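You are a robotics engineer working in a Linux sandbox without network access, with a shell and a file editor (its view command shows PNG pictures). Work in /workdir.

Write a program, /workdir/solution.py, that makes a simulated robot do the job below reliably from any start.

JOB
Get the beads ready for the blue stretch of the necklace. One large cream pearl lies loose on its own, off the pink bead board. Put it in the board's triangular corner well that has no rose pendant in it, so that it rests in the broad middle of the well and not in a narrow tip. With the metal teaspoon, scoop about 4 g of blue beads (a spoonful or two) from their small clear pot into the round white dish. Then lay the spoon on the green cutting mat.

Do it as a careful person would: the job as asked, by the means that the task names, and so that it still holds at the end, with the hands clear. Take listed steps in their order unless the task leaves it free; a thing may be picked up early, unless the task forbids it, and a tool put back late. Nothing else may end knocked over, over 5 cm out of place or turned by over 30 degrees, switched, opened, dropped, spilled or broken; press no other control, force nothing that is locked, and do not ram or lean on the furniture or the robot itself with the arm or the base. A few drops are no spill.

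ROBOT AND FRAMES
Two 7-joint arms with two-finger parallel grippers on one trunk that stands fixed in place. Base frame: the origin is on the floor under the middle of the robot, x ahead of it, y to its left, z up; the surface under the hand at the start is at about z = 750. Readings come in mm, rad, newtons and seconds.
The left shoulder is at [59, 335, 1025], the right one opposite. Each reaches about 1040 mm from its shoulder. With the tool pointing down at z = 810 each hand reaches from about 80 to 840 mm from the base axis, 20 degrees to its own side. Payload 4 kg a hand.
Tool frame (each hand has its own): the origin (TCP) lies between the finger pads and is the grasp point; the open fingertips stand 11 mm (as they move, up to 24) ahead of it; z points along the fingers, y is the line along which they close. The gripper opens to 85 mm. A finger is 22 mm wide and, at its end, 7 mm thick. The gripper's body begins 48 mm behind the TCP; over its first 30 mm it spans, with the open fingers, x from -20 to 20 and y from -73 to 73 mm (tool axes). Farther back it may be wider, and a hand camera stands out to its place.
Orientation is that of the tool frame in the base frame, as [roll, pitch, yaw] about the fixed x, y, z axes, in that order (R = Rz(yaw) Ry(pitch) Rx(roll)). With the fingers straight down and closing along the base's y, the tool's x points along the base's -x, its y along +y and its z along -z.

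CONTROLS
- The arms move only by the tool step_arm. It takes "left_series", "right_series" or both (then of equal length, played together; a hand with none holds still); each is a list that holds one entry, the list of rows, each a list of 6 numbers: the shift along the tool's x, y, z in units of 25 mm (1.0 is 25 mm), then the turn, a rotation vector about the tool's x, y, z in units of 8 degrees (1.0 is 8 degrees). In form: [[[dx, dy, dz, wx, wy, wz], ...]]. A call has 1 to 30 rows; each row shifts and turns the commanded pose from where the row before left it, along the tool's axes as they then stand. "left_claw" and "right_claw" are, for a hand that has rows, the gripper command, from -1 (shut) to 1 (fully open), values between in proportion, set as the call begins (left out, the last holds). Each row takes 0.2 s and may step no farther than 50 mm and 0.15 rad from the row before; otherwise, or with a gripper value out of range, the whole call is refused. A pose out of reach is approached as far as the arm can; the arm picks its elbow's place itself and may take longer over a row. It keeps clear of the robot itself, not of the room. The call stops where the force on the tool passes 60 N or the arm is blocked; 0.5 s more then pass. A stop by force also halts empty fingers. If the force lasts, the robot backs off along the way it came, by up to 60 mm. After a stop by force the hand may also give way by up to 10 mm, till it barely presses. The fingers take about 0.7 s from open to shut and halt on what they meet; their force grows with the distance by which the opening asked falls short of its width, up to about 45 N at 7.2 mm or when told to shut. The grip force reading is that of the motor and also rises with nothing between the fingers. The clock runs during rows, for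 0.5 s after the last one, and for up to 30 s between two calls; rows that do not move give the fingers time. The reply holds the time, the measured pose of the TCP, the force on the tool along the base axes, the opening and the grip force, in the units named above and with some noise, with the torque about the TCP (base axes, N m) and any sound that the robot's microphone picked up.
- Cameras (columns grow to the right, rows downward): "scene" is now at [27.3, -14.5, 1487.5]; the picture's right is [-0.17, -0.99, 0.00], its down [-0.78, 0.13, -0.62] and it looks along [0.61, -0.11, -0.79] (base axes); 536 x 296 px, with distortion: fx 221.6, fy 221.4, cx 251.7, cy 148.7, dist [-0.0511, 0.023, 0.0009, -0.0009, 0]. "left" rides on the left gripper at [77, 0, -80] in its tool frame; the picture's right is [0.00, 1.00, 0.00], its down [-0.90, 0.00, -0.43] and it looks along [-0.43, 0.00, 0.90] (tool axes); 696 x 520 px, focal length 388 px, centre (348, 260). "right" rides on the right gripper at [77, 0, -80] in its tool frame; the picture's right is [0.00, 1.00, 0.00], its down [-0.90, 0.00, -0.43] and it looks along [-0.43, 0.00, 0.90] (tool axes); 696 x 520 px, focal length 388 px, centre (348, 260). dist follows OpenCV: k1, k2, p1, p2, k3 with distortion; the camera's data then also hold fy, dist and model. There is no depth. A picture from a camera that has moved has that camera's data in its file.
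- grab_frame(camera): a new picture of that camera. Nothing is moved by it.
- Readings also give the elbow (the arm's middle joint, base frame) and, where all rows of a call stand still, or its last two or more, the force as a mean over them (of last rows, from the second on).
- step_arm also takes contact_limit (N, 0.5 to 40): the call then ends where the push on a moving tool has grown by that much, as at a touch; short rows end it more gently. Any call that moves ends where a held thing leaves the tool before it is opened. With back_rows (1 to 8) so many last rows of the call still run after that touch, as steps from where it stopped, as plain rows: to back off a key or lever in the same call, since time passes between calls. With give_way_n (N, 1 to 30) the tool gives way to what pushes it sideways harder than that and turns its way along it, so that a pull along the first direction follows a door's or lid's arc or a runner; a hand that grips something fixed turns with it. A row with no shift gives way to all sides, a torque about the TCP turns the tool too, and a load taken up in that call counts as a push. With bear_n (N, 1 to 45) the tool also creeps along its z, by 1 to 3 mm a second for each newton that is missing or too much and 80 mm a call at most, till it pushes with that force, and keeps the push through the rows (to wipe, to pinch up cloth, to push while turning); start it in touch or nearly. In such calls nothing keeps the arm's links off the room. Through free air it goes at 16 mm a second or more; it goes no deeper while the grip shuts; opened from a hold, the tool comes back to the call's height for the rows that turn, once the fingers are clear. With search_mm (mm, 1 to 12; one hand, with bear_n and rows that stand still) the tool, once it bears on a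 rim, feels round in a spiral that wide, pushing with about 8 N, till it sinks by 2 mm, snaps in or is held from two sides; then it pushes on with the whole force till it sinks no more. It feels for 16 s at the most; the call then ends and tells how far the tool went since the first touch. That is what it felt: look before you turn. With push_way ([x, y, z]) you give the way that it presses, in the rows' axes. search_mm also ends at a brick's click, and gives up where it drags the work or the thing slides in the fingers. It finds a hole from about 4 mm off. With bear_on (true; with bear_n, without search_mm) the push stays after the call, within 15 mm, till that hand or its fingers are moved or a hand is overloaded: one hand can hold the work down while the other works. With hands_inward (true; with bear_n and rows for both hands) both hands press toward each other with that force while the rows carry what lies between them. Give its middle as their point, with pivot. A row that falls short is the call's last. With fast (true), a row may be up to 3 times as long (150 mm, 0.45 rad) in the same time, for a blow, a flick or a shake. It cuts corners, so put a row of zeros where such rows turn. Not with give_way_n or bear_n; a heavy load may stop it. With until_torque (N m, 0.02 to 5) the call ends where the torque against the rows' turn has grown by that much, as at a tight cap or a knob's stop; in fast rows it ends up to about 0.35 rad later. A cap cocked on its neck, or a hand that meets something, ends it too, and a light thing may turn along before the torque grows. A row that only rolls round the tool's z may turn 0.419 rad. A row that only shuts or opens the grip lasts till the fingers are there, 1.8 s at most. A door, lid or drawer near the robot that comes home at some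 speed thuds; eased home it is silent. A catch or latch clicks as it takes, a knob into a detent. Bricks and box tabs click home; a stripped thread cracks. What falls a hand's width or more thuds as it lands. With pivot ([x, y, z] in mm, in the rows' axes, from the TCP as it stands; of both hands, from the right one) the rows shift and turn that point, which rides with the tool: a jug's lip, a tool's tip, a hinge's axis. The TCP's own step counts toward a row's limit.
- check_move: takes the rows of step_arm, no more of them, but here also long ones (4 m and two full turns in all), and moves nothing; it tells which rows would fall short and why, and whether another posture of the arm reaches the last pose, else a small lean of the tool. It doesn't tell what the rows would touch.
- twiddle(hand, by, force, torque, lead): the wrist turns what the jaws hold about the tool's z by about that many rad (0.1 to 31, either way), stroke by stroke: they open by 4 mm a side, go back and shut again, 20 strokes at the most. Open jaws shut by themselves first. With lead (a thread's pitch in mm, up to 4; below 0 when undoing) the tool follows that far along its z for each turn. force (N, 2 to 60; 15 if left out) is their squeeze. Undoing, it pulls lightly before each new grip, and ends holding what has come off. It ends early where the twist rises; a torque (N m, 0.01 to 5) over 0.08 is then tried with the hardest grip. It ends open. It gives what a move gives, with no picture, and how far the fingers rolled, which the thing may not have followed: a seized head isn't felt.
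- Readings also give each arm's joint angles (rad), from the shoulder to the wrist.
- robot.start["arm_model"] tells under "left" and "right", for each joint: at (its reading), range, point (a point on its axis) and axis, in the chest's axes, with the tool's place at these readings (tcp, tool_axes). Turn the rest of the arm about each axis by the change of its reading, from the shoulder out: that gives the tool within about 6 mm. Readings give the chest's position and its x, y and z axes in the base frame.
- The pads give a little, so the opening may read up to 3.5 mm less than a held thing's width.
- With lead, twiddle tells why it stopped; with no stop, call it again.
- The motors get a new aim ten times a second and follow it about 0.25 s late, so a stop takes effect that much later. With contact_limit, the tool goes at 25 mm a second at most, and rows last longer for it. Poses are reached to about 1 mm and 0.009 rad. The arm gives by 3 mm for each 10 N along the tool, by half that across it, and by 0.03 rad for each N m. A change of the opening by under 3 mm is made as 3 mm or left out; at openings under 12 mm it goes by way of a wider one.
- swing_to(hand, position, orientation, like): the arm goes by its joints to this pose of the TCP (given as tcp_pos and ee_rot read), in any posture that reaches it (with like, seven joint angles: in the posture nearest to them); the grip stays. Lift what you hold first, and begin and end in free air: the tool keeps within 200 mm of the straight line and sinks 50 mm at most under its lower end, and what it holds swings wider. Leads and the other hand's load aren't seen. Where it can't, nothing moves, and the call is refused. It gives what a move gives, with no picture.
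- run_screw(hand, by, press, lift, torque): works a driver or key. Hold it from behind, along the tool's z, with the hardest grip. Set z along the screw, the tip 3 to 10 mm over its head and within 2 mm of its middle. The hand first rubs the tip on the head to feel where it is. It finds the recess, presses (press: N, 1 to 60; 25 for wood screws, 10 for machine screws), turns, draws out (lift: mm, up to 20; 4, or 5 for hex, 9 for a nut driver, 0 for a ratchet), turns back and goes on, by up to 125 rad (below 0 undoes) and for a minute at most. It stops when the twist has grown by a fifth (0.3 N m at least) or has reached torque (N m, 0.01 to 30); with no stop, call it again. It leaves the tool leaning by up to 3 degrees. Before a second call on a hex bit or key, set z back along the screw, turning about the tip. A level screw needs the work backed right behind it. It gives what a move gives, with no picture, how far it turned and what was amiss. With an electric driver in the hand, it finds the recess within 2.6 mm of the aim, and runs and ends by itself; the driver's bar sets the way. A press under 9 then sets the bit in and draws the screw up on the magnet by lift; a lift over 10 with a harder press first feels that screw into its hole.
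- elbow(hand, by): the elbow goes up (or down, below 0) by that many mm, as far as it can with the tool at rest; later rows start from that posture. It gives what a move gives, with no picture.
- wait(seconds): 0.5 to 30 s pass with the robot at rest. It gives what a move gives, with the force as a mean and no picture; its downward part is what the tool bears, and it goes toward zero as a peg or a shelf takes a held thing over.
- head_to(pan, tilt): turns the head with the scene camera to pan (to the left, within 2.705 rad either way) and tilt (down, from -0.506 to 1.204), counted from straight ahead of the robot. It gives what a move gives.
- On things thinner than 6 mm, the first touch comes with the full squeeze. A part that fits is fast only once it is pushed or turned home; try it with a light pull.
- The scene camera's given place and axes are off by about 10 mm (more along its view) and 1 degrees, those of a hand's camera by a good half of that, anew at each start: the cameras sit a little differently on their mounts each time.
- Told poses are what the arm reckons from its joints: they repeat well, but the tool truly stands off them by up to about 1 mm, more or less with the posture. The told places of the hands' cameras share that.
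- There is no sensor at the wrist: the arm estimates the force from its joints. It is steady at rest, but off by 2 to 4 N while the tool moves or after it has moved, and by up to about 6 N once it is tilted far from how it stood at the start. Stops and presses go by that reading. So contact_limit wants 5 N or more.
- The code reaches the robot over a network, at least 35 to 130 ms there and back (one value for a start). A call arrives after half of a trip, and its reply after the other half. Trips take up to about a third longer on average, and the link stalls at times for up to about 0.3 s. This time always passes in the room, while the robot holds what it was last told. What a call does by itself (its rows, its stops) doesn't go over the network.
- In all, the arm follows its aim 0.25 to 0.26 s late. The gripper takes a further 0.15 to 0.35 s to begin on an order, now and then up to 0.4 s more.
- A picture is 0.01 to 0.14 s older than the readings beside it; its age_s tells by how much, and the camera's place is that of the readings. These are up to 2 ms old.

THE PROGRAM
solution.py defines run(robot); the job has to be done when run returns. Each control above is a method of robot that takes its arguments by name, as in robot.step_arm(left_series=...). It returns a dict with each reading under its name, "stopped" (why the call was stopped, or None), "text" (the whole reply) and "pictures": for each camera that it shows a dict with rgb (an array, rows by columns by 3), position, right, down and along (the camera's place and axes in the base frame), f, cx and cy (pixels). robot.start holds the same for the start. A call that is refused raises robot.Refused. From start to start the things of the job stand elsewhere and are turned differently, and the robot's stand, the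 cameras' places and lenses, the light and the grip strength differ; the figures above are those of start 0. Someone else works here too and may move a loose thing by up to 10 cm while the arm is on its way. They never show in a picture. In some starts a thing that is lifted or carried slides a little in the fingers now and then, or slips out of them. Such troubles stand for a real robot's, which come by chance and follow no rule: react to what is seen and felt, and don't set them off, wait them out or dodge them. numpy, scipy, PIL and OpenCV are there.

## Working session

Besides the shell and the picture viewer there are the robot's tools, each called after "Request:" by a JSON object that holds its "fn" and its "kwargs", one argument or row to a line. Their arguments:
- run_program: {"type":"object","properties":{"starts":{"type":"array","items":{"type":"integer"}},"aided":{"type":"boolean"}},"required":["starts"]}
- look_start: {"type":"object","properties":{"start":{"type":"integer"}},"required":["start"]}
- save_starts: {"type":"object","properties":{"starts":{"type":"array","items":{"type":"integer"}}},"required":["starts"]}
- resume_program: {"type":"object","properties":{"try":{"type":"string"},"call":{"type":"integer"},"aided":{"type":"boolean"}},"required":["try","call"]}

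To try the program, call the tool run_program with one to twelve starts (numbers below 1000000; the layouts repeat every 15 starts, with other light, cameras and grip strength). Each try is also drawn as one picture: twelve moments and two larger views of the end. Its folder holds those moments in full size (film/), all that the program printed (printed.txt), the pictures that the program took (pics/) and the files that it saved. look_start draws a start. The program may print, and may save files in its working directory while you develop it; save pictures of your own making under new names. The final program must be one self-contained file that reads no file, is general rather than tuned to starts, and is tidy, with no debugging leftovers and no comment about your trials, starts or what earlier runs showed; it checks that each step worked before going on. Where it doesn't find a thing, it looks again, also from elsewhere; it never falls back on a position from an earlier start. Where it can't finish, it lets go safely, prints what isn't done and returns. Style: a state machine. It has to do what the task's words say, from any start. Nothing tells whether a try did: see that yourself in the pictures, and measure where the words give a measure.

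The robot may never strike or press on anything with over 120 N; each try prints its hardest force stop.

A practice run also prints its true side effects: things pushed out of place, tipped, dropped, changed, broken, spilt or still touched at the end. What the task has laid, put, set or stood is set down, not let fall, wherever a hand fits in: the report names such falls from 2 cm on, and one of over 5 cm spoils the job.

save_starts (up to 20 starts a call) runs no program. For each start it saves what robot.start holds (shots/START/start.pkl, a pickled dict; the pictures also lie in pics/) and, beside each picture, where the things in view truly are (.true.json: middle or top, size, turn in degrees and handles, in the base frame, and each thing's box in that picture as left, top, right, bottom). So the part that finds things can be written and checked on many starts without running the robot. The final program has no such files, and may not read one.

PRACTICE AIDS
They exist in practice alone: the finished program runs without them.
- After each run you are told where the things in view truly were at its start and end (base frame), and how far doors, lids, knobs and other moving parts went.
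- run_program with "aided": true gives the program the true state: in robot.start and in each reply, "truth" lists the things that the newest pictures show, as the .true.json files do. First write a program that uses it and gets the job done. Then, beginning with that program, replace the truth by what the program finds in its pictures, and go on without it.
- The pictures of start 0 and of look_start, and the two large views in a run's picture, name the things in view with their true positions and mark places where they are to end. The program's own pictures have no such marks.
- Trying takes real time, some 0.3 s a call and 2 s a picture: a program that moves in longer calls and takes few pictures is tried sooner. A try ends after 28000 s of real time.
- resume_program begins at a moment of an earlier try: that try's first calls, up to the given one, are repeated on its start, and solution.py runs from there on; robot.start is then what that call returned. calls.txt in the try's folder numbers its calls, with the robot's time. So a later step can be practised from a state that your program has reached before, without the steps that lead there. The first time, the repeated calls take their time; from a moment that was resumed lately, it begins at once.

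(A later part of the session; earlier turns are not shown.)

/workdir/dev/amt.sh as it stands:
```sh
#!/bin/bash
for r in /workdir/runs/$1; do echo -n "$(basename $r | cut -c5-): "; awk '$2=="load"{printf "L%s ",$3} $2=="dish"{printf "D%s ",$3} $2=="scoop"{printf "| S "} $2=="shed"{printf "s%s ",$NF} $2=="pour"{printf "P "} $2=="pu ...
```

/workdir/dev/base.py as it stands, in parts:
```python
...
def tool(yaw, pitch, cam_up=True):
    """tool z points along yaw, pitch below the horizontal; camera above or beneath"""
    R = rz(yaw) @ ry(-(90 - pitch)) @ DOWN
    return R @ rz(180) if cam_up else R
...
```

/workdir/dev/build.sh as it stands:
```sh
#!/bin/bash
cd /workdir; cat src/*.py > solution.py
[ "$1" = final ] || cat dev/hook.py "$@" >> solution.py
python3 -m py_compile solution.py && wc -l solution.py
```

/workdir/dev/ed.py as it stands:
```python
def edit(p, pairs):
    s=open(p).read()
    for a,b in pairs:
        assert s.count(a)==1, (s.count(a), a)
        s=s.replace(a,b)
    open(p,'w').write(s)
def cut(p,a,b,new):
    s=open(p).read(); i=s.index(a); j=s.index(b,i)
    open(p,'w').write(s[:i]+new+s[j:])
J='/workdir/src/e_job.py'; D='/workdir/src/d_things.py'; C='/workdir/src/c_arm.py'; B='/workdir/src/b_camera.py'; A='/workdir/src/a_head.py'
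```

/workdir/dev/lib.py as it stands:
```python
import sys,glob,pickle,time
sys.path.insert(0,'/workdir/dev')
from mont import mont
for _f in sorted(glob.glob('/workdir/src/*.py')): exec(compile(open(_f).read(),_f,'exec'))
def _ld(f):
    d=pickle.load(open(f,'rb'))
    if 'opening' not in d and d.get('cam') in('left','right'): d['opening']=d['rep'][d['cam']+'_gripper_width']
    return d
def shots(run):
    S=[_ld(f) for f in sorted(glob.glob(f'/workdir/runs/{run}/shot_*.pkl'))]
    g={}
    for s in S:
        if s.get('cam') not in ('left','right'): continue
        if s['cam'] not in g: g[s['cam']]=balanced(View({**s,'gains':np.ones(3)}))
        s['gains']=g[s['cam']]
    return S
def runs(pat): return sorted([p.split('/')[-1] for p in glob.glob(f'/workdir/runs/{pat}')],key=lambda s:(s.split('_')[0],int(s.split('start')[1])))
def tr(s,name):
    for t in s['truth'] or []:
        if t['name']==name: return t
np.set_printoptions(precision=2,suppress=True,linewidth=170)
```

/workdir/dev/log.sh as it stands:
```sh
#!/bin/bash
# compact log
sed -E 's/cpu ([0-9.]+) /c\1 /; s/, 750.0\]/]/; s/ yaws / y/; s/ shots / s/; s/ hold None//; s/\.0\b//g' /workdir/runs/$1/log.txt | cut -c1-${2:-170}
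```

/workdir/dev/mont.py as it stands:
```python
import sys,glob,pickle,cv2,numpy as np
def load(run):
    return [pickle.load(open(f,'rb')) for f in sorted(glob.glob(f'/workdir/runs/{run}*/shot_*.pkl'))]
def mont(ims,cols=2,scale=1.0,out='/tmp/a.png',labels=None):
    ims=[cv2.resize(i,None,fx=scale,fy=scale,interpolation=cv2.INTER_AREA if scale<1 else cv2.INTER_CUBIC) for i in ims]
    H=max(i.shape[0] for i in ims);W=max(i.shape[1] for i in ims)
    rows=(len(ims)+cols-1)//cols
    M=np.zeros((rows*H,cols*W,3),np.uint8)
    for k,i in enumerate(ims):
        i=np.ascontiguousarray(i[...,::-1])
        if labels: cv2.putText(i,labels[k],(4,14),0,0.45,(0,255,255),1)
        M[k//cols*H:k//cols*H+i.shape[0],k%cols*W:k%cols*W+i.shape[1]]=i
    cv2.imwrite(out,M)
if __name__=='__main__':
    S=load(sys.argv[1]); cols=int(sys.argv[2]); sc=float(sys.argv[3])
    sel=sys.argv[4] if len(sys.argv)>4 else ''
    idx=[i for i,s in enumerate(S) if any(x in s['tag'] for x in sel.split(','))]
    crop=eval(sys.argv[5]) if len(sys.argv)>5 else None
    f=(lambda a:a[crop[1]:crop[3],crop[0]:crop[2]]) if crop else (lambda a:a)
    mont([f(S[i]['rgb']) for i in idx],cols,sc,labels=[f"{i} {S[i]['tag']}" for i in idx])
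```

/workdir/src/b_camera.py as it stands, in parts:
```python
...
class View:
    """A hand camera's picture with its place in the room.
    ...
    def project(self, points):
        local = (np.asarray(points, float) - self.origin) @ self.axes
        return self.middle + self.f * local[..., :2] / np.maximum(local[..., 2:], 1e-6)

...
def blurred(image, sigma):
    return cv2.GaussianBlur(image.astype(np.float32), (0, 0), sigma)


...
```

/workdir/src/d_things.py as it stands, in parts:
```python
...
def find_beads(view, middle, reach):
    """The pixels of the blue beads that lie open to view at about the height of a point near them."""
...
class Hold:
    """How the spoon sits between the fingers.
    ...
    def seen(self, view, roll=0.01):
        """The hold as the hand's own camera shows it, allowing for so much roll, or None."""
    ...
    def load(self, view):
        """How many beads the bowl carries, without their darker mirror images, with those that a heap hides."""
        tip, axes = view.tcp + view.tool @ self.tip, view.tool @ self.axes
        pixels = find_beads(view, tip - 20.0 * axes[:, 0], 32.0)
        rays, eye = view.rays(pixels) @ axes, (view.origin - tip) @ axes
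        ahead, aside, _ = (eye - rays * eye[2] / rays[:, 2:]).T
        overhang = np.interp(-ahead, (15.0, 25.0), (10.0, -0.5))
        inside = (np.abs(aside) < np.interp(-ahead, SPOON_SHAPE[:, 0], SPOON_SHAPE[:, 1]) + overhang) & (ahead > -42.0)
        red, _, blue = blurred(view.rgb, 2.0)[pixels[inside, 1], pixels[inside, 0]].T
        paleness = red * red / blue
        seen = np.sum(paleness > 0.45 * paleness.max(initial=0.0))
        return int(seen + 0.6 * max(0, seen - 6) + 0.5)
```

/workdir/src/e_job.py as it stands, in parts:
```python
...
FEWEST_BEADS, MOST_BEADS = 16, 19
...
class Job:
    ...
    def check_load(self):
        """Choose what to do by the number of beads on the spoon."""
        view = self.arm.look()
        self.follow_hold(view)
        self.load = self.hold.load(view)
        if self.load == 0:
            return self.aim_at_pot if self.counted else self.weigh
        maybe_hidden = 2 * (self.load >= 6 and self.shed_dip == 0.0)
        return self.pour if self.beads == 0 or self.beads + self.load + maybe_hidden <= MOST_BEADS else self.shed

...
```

```bash
cd /workdir && dev/amt.sh '023*' 420; dev/log.sh 023_start21 130 | tail -32; cat dev/loads.py; cat /tmp/l.py
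```

```text
start15: ! T ! T T | S L11 L0 P D11 D11 PB T L0 | S L5 L0 P D17 D17  end 307.2
start16: sw sw T | S L9 P P PB T L6 P P PB T L6 P P PB T L6 P P PB T ! PB ! T T L2 P P P P P P P P P PB ! T ! T T L2 P P P PB T L1 P P P P P P P P P P P P P P PB T  end 804.1
start17: T ! L0 | S L9 L0 P D10 D10 | S L8 s36.0 L6 L0 P D18 D18  end 200.6
start18: T | S L9 L0 P D9 D9 ! | S L0 PB T L0 | S L9 s36.0 L5 L0 P D15 D15 | S L4 L0 P D20 D20  end 286.0
start19: ! T T ! T | S L14 L0 P D16 D16  end 239.7
start20: T | S L9 L0 P D12 D12 | S L14 s39.0 L4 L0 P D16 D16  end 200.4
start21: T ! L0 ! L0 ! PB T | S L12 L0 P D14 D15 | S L8 s43.0 L8 s45.5 L8 s48.0 L0 ! L0 ! L0 ! PB T L0 ! L0 ! L0 ! PB SH  end 354.3
start22: ! ! ! ! ! ! ! ! !  end 285.7
 244.6 check_load left c0.1 s47 pot [357.5, -178.9] hold [95.7, -6, -0.3, -0] w 7.6 beads 15 y[-120, -120] dip 48
 246.7 SETBACK the pot's rim or the spoon's bowl was not made out
 246.7 aim_at_pot left c0.7 s48 pot [357.3, -178.7] hold [95.7, -6, -0.3, -0] w 7.6 beads 15 y[-120, -120] dip 48
 247.9 recover left c0 s48 pot [357.3, -178.7] hold [95.7, -6, -0.3, -0] w 7.6 beads 15 y[-120, -120] dip 48
 247.9    load 0
 247.9 check_load left c0.1 s49 pot [357.3, -178.7] hold [95.7, -6, -0.2, -0] w 7.6 beads 15 y[-120, -120] dip 48
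 249.9 SETBACK the pot's rim or the spoon's bowl was not made out
 249.9 aim_at_pot left c0.7 s50 pot [357.4, -178.8] hold [95.7, -6, -0.2, -0] w 7.6 beads 15 y[-120, -120] dip 48
 251.2 recover left c0 s50 pot [357.4, -178.8] hold [95.7, -6, -0.2, -0] w 7.6 beads 15 y[-120, -120] dip 48
 265 put_back left c0.3 s51 pot [357.4, -178.8] w 23.6 beads 15 y[-120, -120] dip 48
 265 plan_spoon left c0.6 s51 pot [357.4, -178.8] w 23.6 beads 15 y[-120, -120] dip 48
 286.1 take_spoon left c0.9 s54 pot [357.4, -178.8] hold [98, 0, 0, 0] w 7.6 beads 15 y[-120, -120] dip 48
 286.1    load 0
 286.1 check_load left c0.1 s55 pot [357.4, -178.8] hold [97.3, -1, 0.5, -0] w 7.6 beads 15 y[-120, -120] dip 48
 291.5 SETBACK the pot's rim or the spoon's bowl was not made out
 291.5 aim_at_pot left c0.6 s56 pot [347.7, -177.2] hold [97.3, -1, 0.5, -0] w 7.6 beads 15 y[-120, -120] dip 48
 292.7 recover left c0 s56 pot [347.7, -177.2] hold [97.3, -1, 0.5, -0] w 7.6 beads 15 y[-120, -120] dip 48
 292.7    load 0
 292.7 check_load left c0.1 s57 pot [347.7, -177.2] hold [97.6, -0.8, 0.3, -0] w 7.6 beads 15 y[-120, -120] dip 48
 295.1 SETBACK the pot's rim or the spoon's bowl was not made out
 295.1 aim_at_pot left c0.6 s58 pot [358, -178.9] hold [97.6, -0.8, 0.3, -0] w 7.6 beads 15 y[-120, -120] dip 48
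 296.4 recover left c0 s58 pot [358, -178.9] hold [97.6, -0.8, 0.3, -0] w 7.6 beads 15 y[-120, -120] dip 48
 296.4    load 0
 296.4 check_load left c0.1 s59 pot [358, -178.9] hold [97.4, -1.4, 0.4, -0] w 7.6 beads 15 y[-120, -120] dip 48
 298.4 SETBACK the pot's rim or the spoon's bowl was not made out
 298.4 aim_at_pot left c0.6 s60 pot [357.8, -178.3] hold [97.4, -1.4, 0.4, -0] w 7.6 beads 15 y[-120, -120] dip 48
 299.6 recover left c0 s60 pot [357.8, -178.3] hold [97.4, -1.4, 0.4, -0] w 7.6 beads 15 y[-120, -120] dip 48
 313.2 put_back left c0.3 s61 pot [357.8, -178.3] w 23.6 beads 15 y[-120, -120] dip 48
 313.2 plan_spoon left c0.2 s61 pot [357.8, -178.3] w 23.6 beads 15 y[-120, -120] dip 48
 346.2 shift_spoon left c1.2 s62 pot [357.8, -178.3] w 22.8 beads 15 y[-120, -120] dip 48
 348.9 check_spoon left c0.6 s63 pot [357.8, -178.3] w 85.2 beads 15 y[-120, -120] dip 48
 354.3 finish left c0.1 s63 pot [357.8, -178.3] w 85.2 beads 15 y[-120, -120] dip 48
exec(open('/workdir/dev/lib.py').read())
ims=[];lab=[]
pat=sys.argv[1]; tags=sys.argv[2].split(',')
lo,hi=eval(sys.argv[3]) if len(sys.argv)>3 else (0,999)
for r in runs(pat):
  for i,s in enumerate(shots(r)):
    if s['hold'] and s['tag'] in tags and s['opening']>6.5 and lo<=i<=hi:
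        v=View(s,s['mount']); h=Hold(*s['hold'])
        tip,axes=v.tcp+v.tool@h.tip,v.tool@h.axes
        c=v.project(tip-20*axes[:,0]).astype(int)
        im=s['rgb'][max(0,c[1]-62):c[1]+58,c[0]-50:c[0]+50]
        g=max(1,min(2.0,130/np.median(s['rgb'][:300])))
        im=cv2.resize(np.clip(im*g,0,255).astype(np.uint8),None,fx=1.6,fy=1.6,interpolation=cv2.INTER_CUBIC)
        for p in find_beads(v,tip-20*axes[:,0],32.0):
            cv2.circle(im,(int((p[0]-c[0]+50.5)*1.6),int((p[1]-max(0,c[1]-62)+.5)*1.6)),2,(255,255,0),-1)
        ims.append(im); lab.append(f"{r.split('start')[1]}:{i} L{h.load(v)} d{s['dip']:.0f}")
print(len(ims)); mont(ims[:60],10,1.0,labels=lab)
exec(open('/workdir/dev/lib.py').read())
T={1:{22:15,29:9,31:8,33:8,35:8,37:8,39:3,41:0,44:9,46:9,48:9,50:9,52:7,54:7,56:2,61:12,63:11,65:11,67:9,69:9,71:7,73:2,78:11,80:10,82:10,84:10,86:6,88:5,90:4,95:9,97:9,99:9,101:9,103:9,105:7,107:2},
2:{26:16,19:0},0:{22:8,29:10,31:10,33:10,35:7},3:{22:13,38:10,40:10,42:10,44:9,46:8,48:4},7:{26:11,33:10,35:10,37:10,39:10,41:2}}
rows=[]
for k,d in T.items():
  S=shots(f'019_start{k}'); h=None
  for i,s in enumerate(S):
    if not s['hold']: h=None; continue
    if s['tag'] not in('check_load','aim_at_pot') or s['opening']<4: continue
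    v=View(s,s['mount'])
    f=Hold(opening=s['opening']) if h is None else h.felt(s['opening'])
    h=f.seen(v,4.0 if h is None else 0.1) or f
    if i in d:
        tip,axes=v.tcp+v.tool@h.tip,v.tool@h.axes
        a,b=np.meshgrid(np.arange(-6,42,.5),np.arange(-20,20.1,.5),indexing='ij')
        zone=np.abs(b)<np.interp(a,SPOON_SHAPE[:,0],SPOON_SHAPE[:,1])+np.interp(a,(15,25),(10,-.5))
        P=tip+np.stack([-a,b,0*a],-1)@axes.T
        red=v.sample(blurred(v.rgb[...,0],0.8),P); bl=v.sample(v.blue,P)>0.9
        m=zone&bl
        top=np.percentile(red[m],97) if m.sum()>20 else 1e9
        area=(m&(red>0.5*top)).sum()*.25/(np.pi*3.6**2)
        rows.append((d[i],h.load(v),area,k,i))
for r in sorted(rows): print('%d L%d a%.1f (%d:%d)'%r,end=' | ')
```

```bash
cd /workdir && python3 - <<'EOF'
exec(open('/workdir/dev/lib.py').read())
ims=[];lab=[]
for r in runs('023*'):
  for i,s in enumerate(shots(r)):
    if s['hold'] and s['tag']=='check_load' and s['opening']>6.5:
        v=View(s,s['mount']); h=Hold(*s['hold'],s['opening']); h=h.seen(v) or h
        n=h.load(v)
        if n==0 or (r.endswith('16') and i>24): continue
        tip,axes=v.tcp+v.tool@h.tip,v.tool@h.axes
        c=v.project(tip-20*axes[:,0]).astype(int)
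        im=s['rgb'][max(0,c[1]-62):c[1]+58,c[0]-50:c[0]+50]
        g=max(1,min(2.5,170/np.median(s['rgb'][:300])))
        im=cv2.resize(np.clip(im*g,0,255).astype(np.uint8),None,fx=2.4,fy=2.4,interpolation=cv2.INTER_CUBIC)
        P=find_beads(v,tip-20*axes[:,0],32.0)
        red,_,blue=blurred(v.rgb,2.0)[P[:,1],P[:,0]].T; pal=red*red/blue; pal/=pal.max()
        for p,q in zip(P,pal):
            cv2.putText(im,'%d'%(q*9.99),(int((p[0]-c[0]+50.5)*2.4)-4,int((p[1]-max(0,c[1]-62)+.5)*2.4)+4),0,0.4,(255,255,0),1)
        ims.append(im); lab.append(f"{r.split('start')[1]}:{i} L{n} d{s['dip']:.0f}")
print(len(ims)); mont(ims[:24],6,1.0,labels=lab)
EOF
```

```text
18
```

View /tmp/a.png

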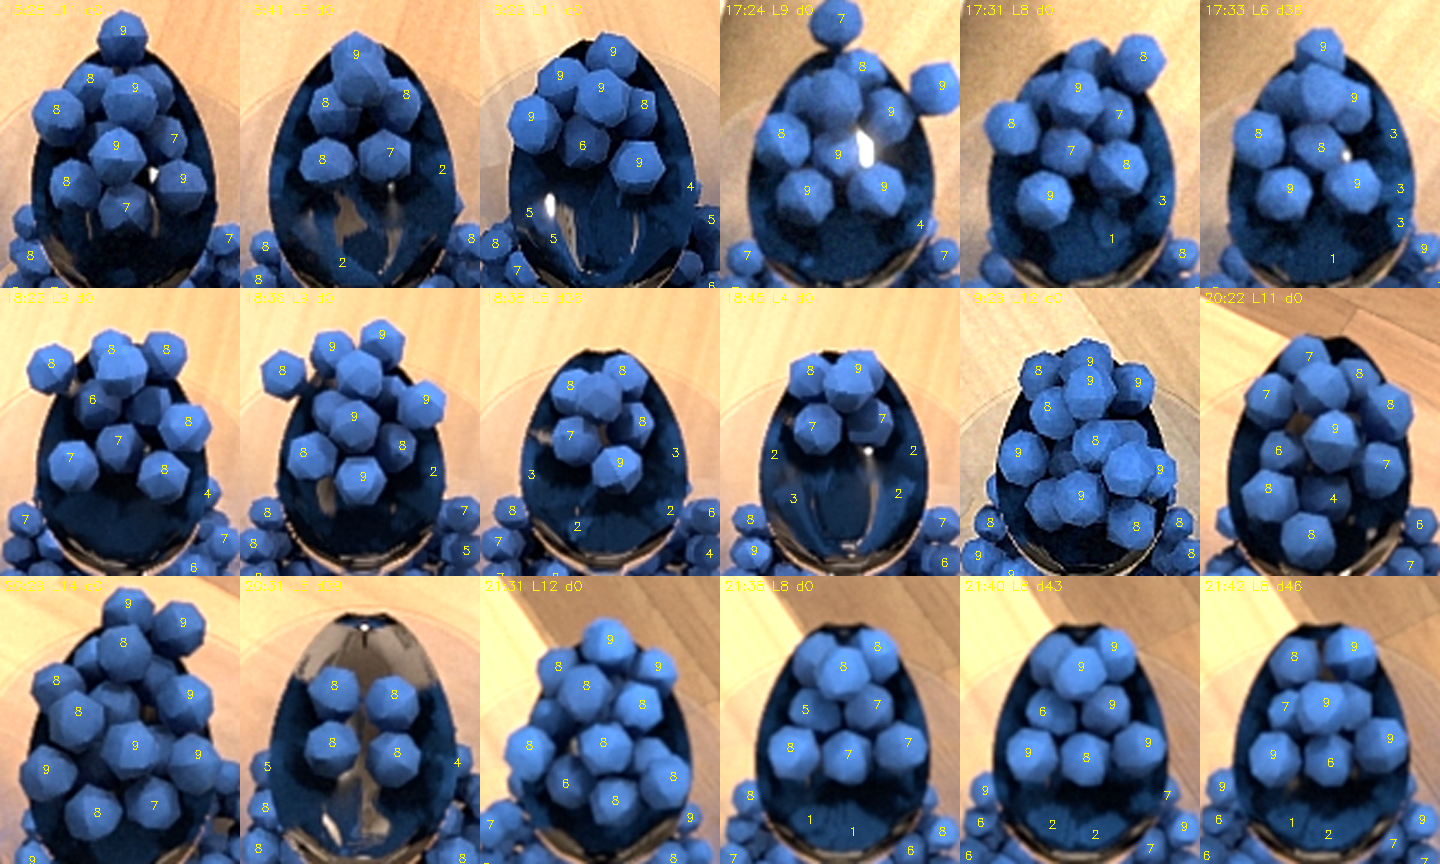

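```bash
cd /workdir && python3 - <<'EOF'
exec(open('dev/ed.py').read())
edit(D,[("paleness > 0.45 * paleness.max","paleness > 0.55 * paleness.max"),
("return int(seen + 0.6 * max(0, seen - 6) + 0.5)","return int(seen + 0.45 * max(0, seen - 3) + 0.5)")])
edit(J,[("""        maybe_hidden = 2 * (self.load >= 6 and self.shed_dip == 0.0)
        return self.pour if self.beads == 0 or self.beads + self.load + maybe_hidden <= MOST_BEADS else self.shed""",
"""        at_most = self.load + self.load // 7
        return self.pour if self.beads == 0 or self.beads + at_most <= MOST_BEADS else self.shed""")])
EOF
dev/build.sh
```

```text
1664 solution.py
```

Request:
{"fn": "run_program", "kwargs": {
  "starts": [23,24,25,26,27,28,29,16,21,22],
  "aided": true
}}

```text
start 23: the program ran to its end; ended at 336 s after 208 calls; force stops 0; side effects: none; picture: runs/024_start23/film.png
truly, at the start (base frame, mm): 8 mm cream pearl bead middle [500.0, -260.0, 754.0], turned -90.0 degrees; bead board corner well top [644.0, -192.0, 755.0], turned -90.0 degrees; teaspoon middle [436.0, 312.0, 757.0], turned 2.0 degrees; pot of blue beads middle [444.0, -18.0, 780.0], turned -110.0 degrees; sorting dish middle [328.0, 134.0, 766.0], turned 172.0 degrees; cutting mat middle [768.0, -100.0, 751.0], turned -90.0 degrees; beading line spool middle [721.0, 116.0, 773.0], turned -90.0 degrees; rose pendant middle [630.0, -34.0, 769.0], turned -90.0 degrees; blue pearl bead middle [670.0, -42.0, 766.0], turned -87.0 degrees; blue pearl bead middle [659.0, -55.0, 766.0], turned -86.0 degrees; cream pearl bead middle [656.0, -60.0, 766.0], turned -89.0 degrees; cream pearl bead middle [653.0, -65.0, 766.0], turned -32.0 degrees; blue pearl bead middle [651.0, -70.0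, 766.0], turned -75.0 degrees; cream pearl bead middle [649.0, -76.0, 766.0], turned -77.0 degrees; 4 mm silver ring lid middle [769.0, 73.0, 767.0], turned to -0.0 degrees (shut 0.0, open 105.0); cream pearl bead middle [647.0, -81.0, 766.0], turned -74.0 degrees
truly, at the end (base frame, mm): bead board corner well top [644.0, -193.0, 755.0], turned -89.0 degrees; teaspoon middle [630.0, 125.0, 760.0], turned 45.0 degrees; pot of blue beads middle [444.0, -15.0, 780.0], turned -112.0 degrees; sorting dish middle [328.0, 134.0, 766.0], turned 173.0 degrees; cutting mat middle [768.0, -100.0, 751.0], turned -90.0 degrees; gift box lid middle [600.0, 720.0, 758.0], turned -94.0 degrees; pliers middle [628.0, -537.0, 758.0], turned -20.0 degrees
truly, parts that move: 4 mm silver ring lid turns from 0 (shut) to 105 (open) degrees: -0 at the start, -0 to -0 on the way, -0 at the end; 4 mm gold ring lid turns from 0 (shut) to 105 (open) degrees: -0 at the start, -0 to -0 on the way, -0 at the end; 5 mm silver ring lid turns from 0 (shut) to 105 (open) degrees: -0 at the start, -0 to -0 on the way, -0 at the end; 5 mm gold ring lid turns from 0 (shut) to 105 (open) degrees: -0 at the start, -0 to -0 on the way, -0 at the end; 6 mm silver ring lid turns from 0 (shut) to 105 (open) degrees: -0 at the start, -0 to -0 on the way, -0 at the end; 6 mm gold ring lid turns from 0 (shut) to 105 (open) degrees: -0 at the start, -0 to -0 on the way, -0 at the end; 7 mm silver ring lid turns from 0 (shut) to 105 (open) degrees: -0 at the start, -0 to -0 on the way, -0 at the end; bead organiser lid turns from 0 (shut) to 110 (open) degrees: -0 at the start, -0 to -0 on the way, -0 at the end
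shift_spoon: the fingers missed
The job is done; the dish holds 18 beads, about 4.1 g.

start 24: the program ran to its end; ended at 292 s after 186 calls; force stops 0; side effects: none; picture: runs/024_start24/film.png
truly, at the start (base frame, mm): 8 mm cream pearl bead middle [500.0, -260.0, 754.0], turned -90.0 degrees; bead board corner well top [644.0, -192.0, 755.0], turned -90.0 degrees; teaspoon middle [328.0, 354.0, 757.0], turned -144.0 degrees; pot of blue beads middle [342.0, -87.0, 780.0], turned 19.0 degrees; sorting dish middle [394.0, 48.0, 766.0], turned -169.0 degrees; cutting mat middle [768.0, -100.0, 751.0], turned -90.0 degrees; rose pendant middle [630.0, -34.0, 769.0], turned -90.0 degrees; beading line spool middle [721.0, 116.0, 773.0], turned -90.0 degrees; 4 mm silver ring lid middle [769.0, 73.0, 767.0], turned to -0.0 degrees (shut 0.0, open 105.0); 4 mm gold ring lid middle [769.0, 41.0, 767.0], turned to -0.0 degrees (shut 0.0, open 105.0); gold eye pin middle [716.0, -106.0, 756.0], turned -90.0 degrees; 5 mm silver ring lid middle [789.0, 74.0, 767.0], turned to -0.0 degrees (shut 0.0, open 105.0); 5 mm gold ring lid middle [790.0, 40.0, 767.0], turned to -0.0 degrees (shut 0.0, open 105.0)
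truly, at the end (base frame, mm): bead board corner well top [644.0, -193.0, 755.0], turned -90.0 degrees; teaspoon middle [631.0, 94.0, 760.0], turned -46.0 degrees; pot of blue beads middle [340.0, -87.0, 780.0], turned 18.0 degrees; sorting dish middle [394.0, 48.0, 766.0], turned -169.0 degrees; cutting mat middle [768.0, -100.0, 751.0], turned -90.0 degrees; gift box lid middle [600.0, 720.0, 758.0], turned -94.0 degrees; pliers middle [628.0, -537.0, 758.0], turned -20.0 degrees
truly, parts that move: 4 mm silver ring lid turns from 0 (shut) to 105 (open) degrees: -0 at the start, -0 to -0 on the way, -0 at the end; 4 mm gold ring lid turns from 0 (shut) to 105 (open) degrees: -0 at the start, -0 to -0 on the way, -0 at the end; 5 mm silver ring lid turns from 0 (shut) to 105 (open) degrees: -0 at the start, -0 to -0 on the way, -0 at the end; 5 mm gold ring lid turns from 0 (shut) to 105 (open) degrees: -0 at the start, -0 to -0 on the way, -0 at the end; 6 mm silver ring lid turns from 0 (shut) to 105 (open) degrees: -0 at the start, -0 to -0 on the way, -0 at the end; 6 mm gold ring lid turns from 0 (shut) to 105 (open) degrees: -0 at the start, -0 to -0 on the way, -0 at the end; 7 mm silver ring lid turns from 0 (shut) to 105 (open) degrees: -0 at the start, -0 to -0 on the way, -0 at the end
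The job is done; the dish holds 17 beads, about 3.9 g.

start 25: the program ran to its end; ended at 223 s after 142 calls; force stops 0; side effects: none; picture: runs/024_start25/film.png
truly, at the start (base frame, mm): 8 mm cream pearl bead middle [600.0, -160.0, 754.0], turned -90.0 degrees; bead board corner well top [744.0, -92.0, 755.0], turned -90.0 degrees; teaspoon middle [429.0, 60.0, 757.0], turned -100.0 degrees; pot of blue beads middle [432.0, -181.0, 780.0], turned 105.0 degrees; sorting dish middle [566.0, 56.0, 766.0], turned -173.0 degrees; cutting mat middle [868.0, 0.0, 751.0], turned -90.0 degrees; rose pendant middle [730.0, 65.0, 769.0], turned -90.0 degrees; pliers middle [728.0, -438.0, 758.0], turned -20.0 degrees; beading line spool middle [821.0, 216.0, 773.0], turned -90.0 degrees; 8 mm purple pearl bead middle [856.0, -307.0, 758.0], turned -139.0 degrees; 4 mm silver ring lid middle [869.0, 173.0, 767.0], turned to -0.0 degrees (shut 0.0, open 105.0); 4 mm gold ring lid middle [869.0, 141.0, 767.0], turned to -0.0 degrees (shut 0.0, open 105.0); 5 mm silver ring lid middle [890.0, 174.0, 767.0], turned to -0.0 degrees (shut 0.0, open 105.0)
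truly, at the end (base frame, mm): 8 mm cream pearl bead middle [743.0, -95.0, 759.0], turned -90.0 degrees; bead board corner well top [744.0, -94.0, 755.0], turned -89.0 degrees; teaspoon middle [732.0, 194.0, 760.0], turned -45.0 degrees; pot of blue beads middle [432.0, -183.0, 780.0], turned 106.0 degrees; sorting dish middle [566.0, 56.0, 766.0], turned -173.0 degrees; cutting mat middle [868.0, 0.0, 751.0], turned -90.0 degrees
truly, parts that move: 4 mm silver ring lid turns from 0 (shut) to 105 (open) degrees: -0 at the start, -0 to -0 on the way, -0 at the end; 4 mm gold ring lid turns from 0 (shut) to 105 (open) degrees: -0 at the start, -0 to -0 on the way, -0 at the end; 5 mm silver ring lid turns from 0 (shut) to 105 (open) degrees: -0 at the start, -0 to -0 on the way, -0 at the end; 5 mm gold ring lid turns from 0 (shut) to 105 (open) degrees: -0 at the start, -0 to -0 on the way, -0 at the end; 6 mm silver ring lid turns from 0 (shut) to 105 (open) degrees: -0 at the start, -0 to -0 on the way, -0 at the end; 6 mm gold ring lid turns from 0 (shut) to 105 (open) degrees: -0 at the start, -0 to -0 on the way, -0 at the end; 7 mm silver ring lid turns from 0 (shut) to 105 (open) degrees: -0 at the start, -0 to -0 on the way, -0 at the end; beading line end turns from 0 (shut) to 150 (open) degrees: 0 at the start, 0 to 0 on the way, 0 at the end
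The job is done; the dish holds 17 beads, about 3.9 g.

start 26: the program ran to its end; ended at 245 s after 157 calls; force stops 0; side effects: none; picture: runs/024_start26/film.png
truly, at the start (base frame, mm): 8 mm cream pearl bead middle [550.0, -160.0, 754.0], turned -90.0 degrees; bead board corner well top [694.0, -92.0, 755.0], turned -90.0 degrees; teaspoon middle [518.0, 366.0, 757.0], turned -17.0 degrees; pot of blue beads middle [470.0, 87.0, 780.0], turned -147.0 degrees; sorting dish middle [501.0, 220.0, 766.0], turned -29.0 degrees; cutting mat middle [818.0, 0.0, 751.0], turned -90.0 degrees; rose pendant middle [680.0, 65.0, 769.0], turned -90.0 degrees; beading line spool middle [771.0, 216.0, 773.0], turned -90.0 degrees; 4 mm silver ring lid middle [819.0, 173.0, 767.0], turned to -0.0 degrees (shut 0.0, open 105.0); 4 mm gold ring lid middle [819.0, 141.0, 767.0], turned to -0.0 degrees (shut 0.0, open 105.0); gold head pin middle [772.0, -4.0, 756.0], turned -86.0 degrees; microfibre cloth middle [708.0, 533.0, 753.0], its own corners [[603.0, 631.0, 754.0], [608.0, 434.0, 753.0], [806.0, 438.0, 753.0], [802.0, 635.0, 754.0]], 100% lying open; 5 mm silver ring lid middle [840.0, 174.0, 767.0], turned to -0.0 degrees (shut 0.0, open 105.0)
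truly, at the end (base frame, mm): 8 mm cream pearl bead middle [693.0, -93.0, 759.0], turned -90.0 degrees; bead board corner well top [694.0, -92.0, 755.0], turned -90.0 degrees; teaspoon middle [682.0, 193.0, 760.0], turned -45.0 degrees; pot of blue beads middle [473.0, 97.0, 780.0], turned -139.0 degrees; sorting dish middle [501.0, 220.0, 766.0], turned -29.0 degrees; cutting mat middle [818.0, 0.0, 751.0], turned -90.0 degrees
truly, parts that move: 4 mm silver ring lid turns from 0 (shut) to 105 (open) degrees: -0 at the start, -0 to -0 on the way, -0 at the end; 4 mm gold ring lid turns from 0 (shut) to 105 (open) degrees: -0 at the start, -0 to -0 on the way, -0 at the end; 5 mm silver ring lid turns from 0 (shut) to 105 (open) degrees: -0 at the start, -0 to -0 on the way, -0 at the end; 5 mm gold ring lid turns from 0 (shut) to 105 (open) degrees: -0 at the start, -0 to -0 on the way, -0 at the end; 6 mm silver ring lid turns from 0 (shut) to 105 (open) degrees: -0 at the start, -0 to -0 on the way, -0 at the end; 6 mm gold ring lid turns from 0 (shut) to 105 (open) degrees: -0 at the start, -0 to -0 on the way, -0 at the end
The job is done; the dish holds 17 beads, about 3.9 g.

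start 27: the program ran to its end; ended at 253 s after 160 calls; force stops 0; side effects: none; picture: runs/024_start27/film.png
truly, at the start (base frame, mm): 8 mm cream pearl bead middle [550.0, -210.0, 754.0], turned -90.0 degrees; bead board corner well top [694.0, -142.0, 755.0], turned -90.0 degrees; teaspoon middle [458.0, 217.0, 757.0], turned 172.0 degrees; pot of blue beads middle [545.0, -22.0, 780.0], turned 163.0 degrees; sorting dish middle [517.0, 114.0, 766.0], turned 81.0 degrees; cutting mat middle [818.0, -50.0, 751.0], turned -90.0 degrees; rose pendant middle [680.0, 15.0, 769.0], turned -90.0 degrees; beading line spool middle [771.0, 166.0, 773.0], turned -90.0 degrees; blue pearl bead middle [695.0, -37.0, 766.0], turned -120.0 degrees; cream pearl bead middle [694.0, -42.0, 766.0], turned -69.0 degrees; cream pearl bead middle [693.0, -53.0, 766.0], turned -145.0 degrees; gold lobster clasp middle [721.0, -74.0, 766.0], turned -76.0 degrees; 4 mm silver ring lid middle [819.0, 123.0, 767.0], turned to -0.0 degrees (shut 0.0, open 105.0); 4 mm gold ring lid middle [819.0, 91.0, 767.0], turned to -0.0 degrees (shut 0.0, open 105.0); 5 mm silver ring lid middle [840.0, 124.0, 767.0], turned to -0.0 degrees (shut 0.0, open 105.0); 5 mm gold ring lid middle [840.0, 90.0, 767.0], turned to -0.0 degrees (shut 0.0, open 105.0)
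truly, at the end (base frame, mm): 8 mm cream pearl bead middle [692.0, -144.0, 759.0], turned -90.0 degrees; bead board corner well top [694.0, -144.0, 755.0], turned -89.0 degrees; teaspoon middle [681.0, 144.0, 760.0], turned -45.0 degrees; pot of blue beads middle [545.0, -19.0, 780.0], turned 163.0 degrees; sorting dish middle [517.0, 114.0, 766.0], turned 81.0 degrees; cutting mat middle [818.0, -50.0, 751.0], turned -90.0 degrees
truly, parts that move: 4 mm silver ring lid turns from 0 (shut) to 105 (open) degrees: -0 at the start, -0 to -0 on the way, -0 at the end; 4 mm gold ring lid turns from 0 (shut) to 105 (open) degrees: -0 at the start, -0 to -0 on the way, -0 at the end; 5 mm silver ring lid turns from 0 (shut) to 105 (open) degrees: -0 at the start, -0 to -0 on the way, -0 at the end; 5 mm gold ring lid turns from 0 (shut) to 105 (open) degrees: -0 at the start, -0 to -0 on the way, -0 at the end; 6 mm silver ring lid turns from 0 (shut) to 105 (open) degrees: -0 at the start, -0 to -0 on the way, -0 at the end; 6 mm gold ring lid turns from 0 (shut) to 105 (open) degrees: -0 at the start, -0 to -0 on the way, -0 at the end; 7 mm silver ring lid turns from 0 (shut) to 105 (open) degrees: -0 at the start, -0 to -0 on the way, -0 at the end; beading line end turns from 0 (shut) to 150 (open) degrees: 0 at the start, 0 to 0 on the way, 0 at the end
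The job is done; the dish holds 18 beads, about 4.1 g.

start 28: the program ran to its end; ended at 365 s after 231 calls; force stops 0; side effects: none; picture: runs/024_start28/film.png
truly, at the start (base frame, mm): 8 mm cream pearl bead middle [550.0, -210.0, 754.0], turned -90.0 degrees; bead board corner well top [694.0, -142.0, 755.0], turned -90.0 degrees; teaspoon middle [491.0, 348.0, 757.0], turned -10.0 degrees; pot of blue beads middle [534.0, -27.0, 780.0], turned -6.0 degrees; sorting dish middle [490.0, 90.0, 766.0], turned -90.0 degrees; cutting mat middle [818.0, -50.0, 751.0], turned -90.0 degrees; rose pendant middle [680.0, 15.0, 769.0], turned -90.0 degrees; beading line spool middle [771.0, 166.0, 773.0], turned -90.0 degrees; 4 mm silver ring lid middle [819.0, 123.0, 767.0], turned to -0.0 degrees (shut 0.0, open 105.0); 4 mm gold ring lid middle [819.0, 91.0, 767.0], turned to -0.0 degrees (shut 0.0, open 105.0); gold lobster clasp middle [721.0, -74.0, 766.0], turned -76.0 degrees; 5 mm silver ring lid middle [840.0, 124.0, 767.0], turned to -0.0 degrees (shut 0.0, open 105.0); 5 mm gold ring lid middle [840.0, 90.0, 767.0], turned to -0.0 degrees (shut 0.0, open 105.0); 6 mm silver ring lid middle [859.0, 124.0, 767.0], turned to -0.0 degrees (shut 0.0, open 105.0); bangle stand middle [849.0, 268.0, 808.0], turned -90.0 degrees; 6 mm gold ring lid middle [860.0, 90.0, 767.0], turned to -0.0 degrees (shut 0.0, open 105.0)
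truly, at the end (base frame, mm): bead board corner well top [694.0, -143.0, 755.0], turned -89.0 degrees; teaspoon middle [711.0, -245.0, 760.0], turned 14.0 degrees; pot of blue beads middle [529.0, -32.0, 780.0], turned -8.0 degrees; sorting dish middle [490.0, 90.0, 766.0], turned -90.0 degrees; cutting mat middle [818.0, -50.0, 751.0], turned -90.0 degrees
truly, parts that move: 4 mm silver ring lid turns from 0 (shut) to 105 (open) degrees: -0 at the start, -0 to -0 on the way, -0 at the end; 4 mm gold ring lid turns from 0 (shut) to 105 (open) degrees: -0 at the start, -0 to -0 on the way, -0 at the end; 5 mm silver ring lid turns from 0 (shut) to 105 (open) degrees: -0 at the start, -0 to -0 on the way, -0 at the end; 5 mm gold ring lid turns from 0 (shut) to 105 (open) degrees: -0 at the start, -0 to -0 on the way, -0 at the end; 6 mm silver ring lid turns from 0 (shut) to 105 (open) degrees: -0 at the start, -0 to -0 on the way, -0 at the end; 6 mm gold ring lid turns from 0 (shut) to 105 (open) degrees: -0 at the start, -0 to -0 on the way, -0 at the end; 7 mm silver ring lid turns from 0 (shut) to 105 (open) degrees: -0 at the start, -0 to -0 on the way, -0 at the end; beading line end turns from 0 (shut) to 150 (open) degrees: 0 at the start, 0 to 0 on the way, 0 at the end
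take_spoon: stopped in row 7 (right hand): the held thing left the tool; the commanded pose is now the measured one
scoop: the spoon has slid or the pot has moved
pour: the right hand fell short of its aim
recover: the right hand fell short of its aim
The job is done; the dish holds 17 beads, about 3.9 g.

start 29: the program ran to its end; ended at 253 s after 157 calls; force stops 0; side effects: none; picture: runs/024_start29/film.png
truly, at the start (base frame, mm): 8 mm cream pearl bead middle [550.0, -160.0, 754.0], turned -90.0 degrees; bead board corner well top [694.0, -92.0, 755.0], turned -90.0 degrees; teaspoon middle [447.0, 290.0, 757.0], turned 168.0 degrees; pot of blue beads middle [437.0, -37.0, 780.0], turned 52.0 degrees; sorting dish middle [522.0, 120.0, 766.0], turned -168.0 degrees; cutting mat middle [818.0, 0.0, 751.0], turned -90.0 degrees; rose pendant middle [680.0, 65.0, 769.0], turned -90.0 degrees; beading line spool middle [771.0, 216.0, 773.0], turned -90.0 degrees; 4 mm silver ring lid middle [819.0, 173.0, 767.0], turned to -0.0 degrees (shut 0.0, open 105.0); 4 mm gold ring lid middle [819.0, 141.0, 767.0], turned to -0.0 degrees (shut 0.0, open 105.0)
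truly, at the end (base frame, mm): 8 mm cream pearl bead middle [691.0, -92.0, 759.0], turned -107.0 degrees; bead board corner well top [694.0, -92.0, 755.0], turned -90.0 degrees; teaspoon middle [711.0, -180.0, 760.0], turned 0.0 degrees; pot of blue beads middle [435.0, -37.0, 780.0], turned 60.0 degrees; sorting dish middle [522.0, 120.0, 766.0], turned -168.0 degrees; cutting mat middle [818.0, 0.0, 751.0], turned -90.0 degrees
truly, parts that move: 4 mm silver ring lid turns from 0 (shut) to 105 (open) degrees: -0 at the start, -0 to -0 on the way, -0 at the end; 4 mm gold ring lid turns from 0 (shut) to 105 (open) degrees: -0 at the start, -0 to -0 on the way, -0 at the end; 5 mm silver ring lid turns from 0 (shut) to 105 (open) degrees: -0 at the start, -0 to -0 on the way, -0 at the end; 5 mm gold ring lid turns from 0 (shut) to 105 (open) degrees: -0 at the start, -0 to -0 on the way, -0 at the end; 6 mm silver ring lid turns from 0 (shut) to 105 (open) degrees: -0 at the start, -0 to -0 on the way, -0 at the end; 6 mm gold ring lid turns from 0 (shut) to 105 (open) degrees: -0 at the start, -0 to -0 on the way, -0 at the end
The job is done; the dish holds 16 beads, about 3.7 g.

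start 16: the program ran to its end; ended at 255 s after 149 calls; force stops 0; side effects: none; picture: runs/024_start16/film.png
truly, at the start (base frame, mm): 8 mm cream pearl bead middle [600.0, -160.0, 754.0], turned -90.0 degrees; bead board corner well top [744.0, -92.0, 755.0], turned -90.0 degrees; teaspoon middle [519.0, 431.0, 757.0], turned 120.0 degrees; pot of blue beads middle [423.0, 91.0, 780.0], turned -178.0 degrees; sorting dish middle [564.0, 126.0, 766.0], turned -16.0 degrees; cutting mat middle [868.0, 0.0, 751.0], turned -90.0 degrees; rose pendant middle [730.0, 65.0, 769.0], turned -90.0 degrees; gold eye pin middle [813.0, -12.0, 756.0], turned 84.0 degrees; gold eye pin middle [816.0, -7.0, 756.0], turned -90.0 degrees; bead design board middle [866.0, -7.0, 759.0], turned -90.0 degrees; pliers middle [728.0, -438.0, 758.0], turned -20.0 degrees; 8 mm purple pearl bead middle [854.0, -299.0, 758.0], turned -43.0 degrees; tray of white pearls middle [893.0, -25.0, 761.0], turned -99.0 degrees
truly, at the end (base frame, mm): bead board corner well top [744.0, -94.0, 755.0], turned -89.0 degrees; teaspoon middle [762.0, -180.0, 760.0], turned 0.0 degrees; pot of blue beads middle [421.0, 90.0, 780.0], turned 175.0 degrees; sorting dish middle [564.0, 126.0, 766.0], turned -16.0 degrees; cutting mat middle [868.0, 0.0, 751.0], turned -90.0 degrees
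truly, parts that move: 4 mm silver ring lid turns from 0 (shut) to 105 (open) degrees: -0 at the start, -0 to -0 on the way, -0 at the end; 4 mm gold ring lid turns from 0 (shut) to 105 (open) degrees: -0 at the start, -0 to -0 on the way, -0 at the end; 5 mm silver ring lid turns from 0 (shut) to 105 (open) degrees: -0 at the start, -0 to -0 on the way, -0 at the end; 5 mm gold ring lid turns from 0 (shut) to 105 (open) degrees: -0 at the start, -0 to -0 on the way, -0 at the end; 6 mm silver ring lid turns from 0 (shut) to 105 (open) degrees: -0 at the start, -0 to -0 on the way, -0 at the end; 6 mm gold ring lid turns from 0 (shut) to 105 (open) degrees: -0 at the start, -0 to -0 on the way, -0 at the end; 7 mm silver ring lid turns from 0 (shut) to 105 (open) degrees: -0 at the start, -0 to -0 on the way, -0 at the end; beading line end turns from 0 (shut) to 150 (open) degrees: 0 at the start, 0 to 0 on the way, 0 at the end
The job is done; the dish holds 17 beads, about 3.9 g.

start 21: the program ran to its end; ended at 176 s after 112 calls; force stops 0; side effects: none; picture: runs/024_start21/film.png
truly, at the start (base frame, mm): 8 mm cream pearl bead middle [550.0, -210.0, 754.0], turned -90.0 degrees; bead board corner well top [694.0, -142.0, 755.0], turned -90.0 degrees; teaspoon middle [490.0, 416.0, 757.0], turned -95.0 degrees; pot of blue beads middle [354.0, -178.0, 780.0], turned -50.0 degrees; sorting dish middle [439.0, 195.0, 766.0], turned 10.0 degrees; cutting mat middle [818.0, -50.0, 751.0], turned -90.0 degrees; rose pendant middle [680.0, 15.0, 769.0], turned -90.0 degrees; cream pearl bead middle [694.0, -48.0, 766.0], turned -162.0 degrees; gold lobster clasp middle [721.0, -74.0, 766.0], turned -76.0 degrees; beading line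 spool middle [771.0, 166.0, 773.0], turned -90.0 degrees; gold eye pin middle [763.0, -62.0, 756.0], turned 84.0 degrees; gold eye pin middle [766.0, -57.0, 756.0], turned -90.0 degrees; 4 mm silver ring lid middle [819.0, 123.0, 767.0], turned to -0.0 degrees (shut 0.0, open 105.0); 4 mm gold ring lid middle [819.0, 91.0, 767.0], turned to -0.0 degrees (shut 0.0, open 105.0); 5 mm silver ring lid middle [840.0, 124.0, 767.0], turned to -0.0 degrees (shut 0.0, open 105.0); bead design board middle [816.0, -57.0, 759.0], turned -90.0 degrees
truly, at the end (base frame, mm): 8 mm cream pearl bead middle [694.0, -144.0, 759.0], turned -89.0 degrees; bead board corner well top [695.0, -144.0, 755.0], turned -89.0 degrees; teaspoon middle [682.0, 144.0, 760.0], turned -46.0 degrees; pot of blue beads middle [355.0, -178.0, 780.0], turned -47.0 degrees; sorting dish middle [439.0, 195.0, 766.0], turned 10.0 degrees; cutting mat middle [818.0, -50.0, 751.0], turned -90.0 degrees
truly, parts that move: 4 mm silver ring lid turns from 0 (shut) to 105 (open) degrees: -0 at the start, -0 to -0 on the way, -0 at the end; 4 mm gold ring lid turns from 0 (shut) to 105 (open) degrees: -0 at the start, -0 to -0 on the way, -0 at the end; 5 mm silver ring lid turns from 0 (shut) to 105 (open) degrees: -0 at the start, -0 to -0 on the way, -0 at the end; 5 mm gold ring lid turns from 0 (shut) to 105 (open) degrees: -0 at the start, -0 to -0 on the way, -0 at the end; 6 mm silver ring lid turns from 0 (shut) to 105 (open) degrees: -0 at the start, -0 to -0 on the way, -0 at the end; 6 mm gold ring lid turns from 0 (shut) to 105 (open) degrees: -0 at the start, -0 to -0 on the way, -0 at the end; 7 mm silver ring lid turns from 0 (shut) to 105 (open) degrees: -0 at the start, -0 to -0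 on the way, -0 at the end
The job is done; the dish holds 18 beads, about 4.1 g.

start 22: the program ran to its end; ended at 230 s after 144 calls; force stops 0; side effects: none; picture: runs/024_start22/film.png
truly, at the start (base frame, mm): 8 mm cream pearl bead middle [550.0, -210.0, 754.0], turned -90.0 degrees; bead board corner well top [694.0, -142.0, 755.0], turned -90.0 degrees; teaspoon middle [430.0, 320.0, 757.0], turned -70.0 degrees; pot of blue beads middle [530.0, -11.0, 780.0], turned 13.0 degrees; sorting dish middle [381.0, 49.0, 766.0], turned 9.0 degrees; cutting mat middle [818.0, -50.0, 751.0], turned -90.0 degrees; rose pendant middle [680.0, 15.0, 769.0], turned -90.0 degrees; beading line spool middle [771.0, 166.0, 773.0], turned -90.0 degrees; 4 mm silver ring lid middle [819.0, 123.0, 767.0], turned to -0.0 degrees (shut 0.0, open 105.0); 4 mm gold ring lid middle [819.0, 91.0, 767.0], turned to -0.0 degrees (shut 0.0, open 105.0); 5 mm silver ring lid middle [840.0, 124.0, 767.0], turned to -0.0 degrees (shut 0.0, open 105.0); pliers middle [678.0, -488.0, 758.0], turned -20.0 degrees; 5 mm gold ring lid middle [840.0, 90.0, 767.0], turned to -0.0 degrees (shut 0.0, open 105.0); 6 mm silver ring lid middle [859.0, 124.0, 767.0], turned to -0.0 degrees (shut 0.0, open 105.0); 8 mm purple pearl bead middle [800.0, -334.0, 758.0], turned -86.0 degrees; 6 mm gold ring lid middle [860.0, 90.0, 767.0], turned to -0.0 degrees (shut 0.0, open 105.0)
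truly, at the end (base frame, mm): 8 mm cream pearl bead middle [693.0, -143.0, 759.0], turned -90.0 degrees; bead board corner well top [694.0, -142.0, 755.0], turned -90.0 degrees; teaspoon middle [681.0, 145.0, 760.0], turned -45.0 degrees; pot of blue beads middle [530.0, -12.0, 780.0], turned 11.0 degrees; sorting dish middle [381.0, 49.0, 766.0], turned 9.0 degrees; cutting mat middle [818.0, -50.0, 751.0], turned -90.0 degrees
truly, parts that move: 4 mm silver ring lid turns from 0 (shut) to 105 (open) degrees: -0 at the start, -0 to -0 on the way, -0 at the end; 4 mm gold ring lid turns from 0 (shut) to 105 (open) degrees: -0 at the start, -0 to -0 on the way, -0 at the end; 5 mm silver ring lid turns from 0 (shut) to 105 (open) degrees: -0 at the start, -0 to -0 on the way, -0 at the end; 5 mm gold ring lid turns from 0 (shut) to 105 (open) degrees: -0 at the start, -0 to -0 on the way, -0 at the end; 6 mm silver ring lid turns from 0 (shut) to 105 (open) degrees: -0 at the start, -0 to -0 on the way, -0 at the end; 6 mm gold ring lid turns from 0 (shut) to 105 (open) degrees: -0 at the start, -0 to -0 on the way, -0 at the end; 7 mm silver ring lid turns from 0 (shut) to 105 (open) degrees: -0 at the start, -0 to -0 on the way, -0 at the end; beading line end turns from 0 (shut) to 150 (open) degrees: 0 at the start, 0 to 0 on the way, 0 at the end
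The job is done; the dish holds 17 beads, about 3.9 g.
```

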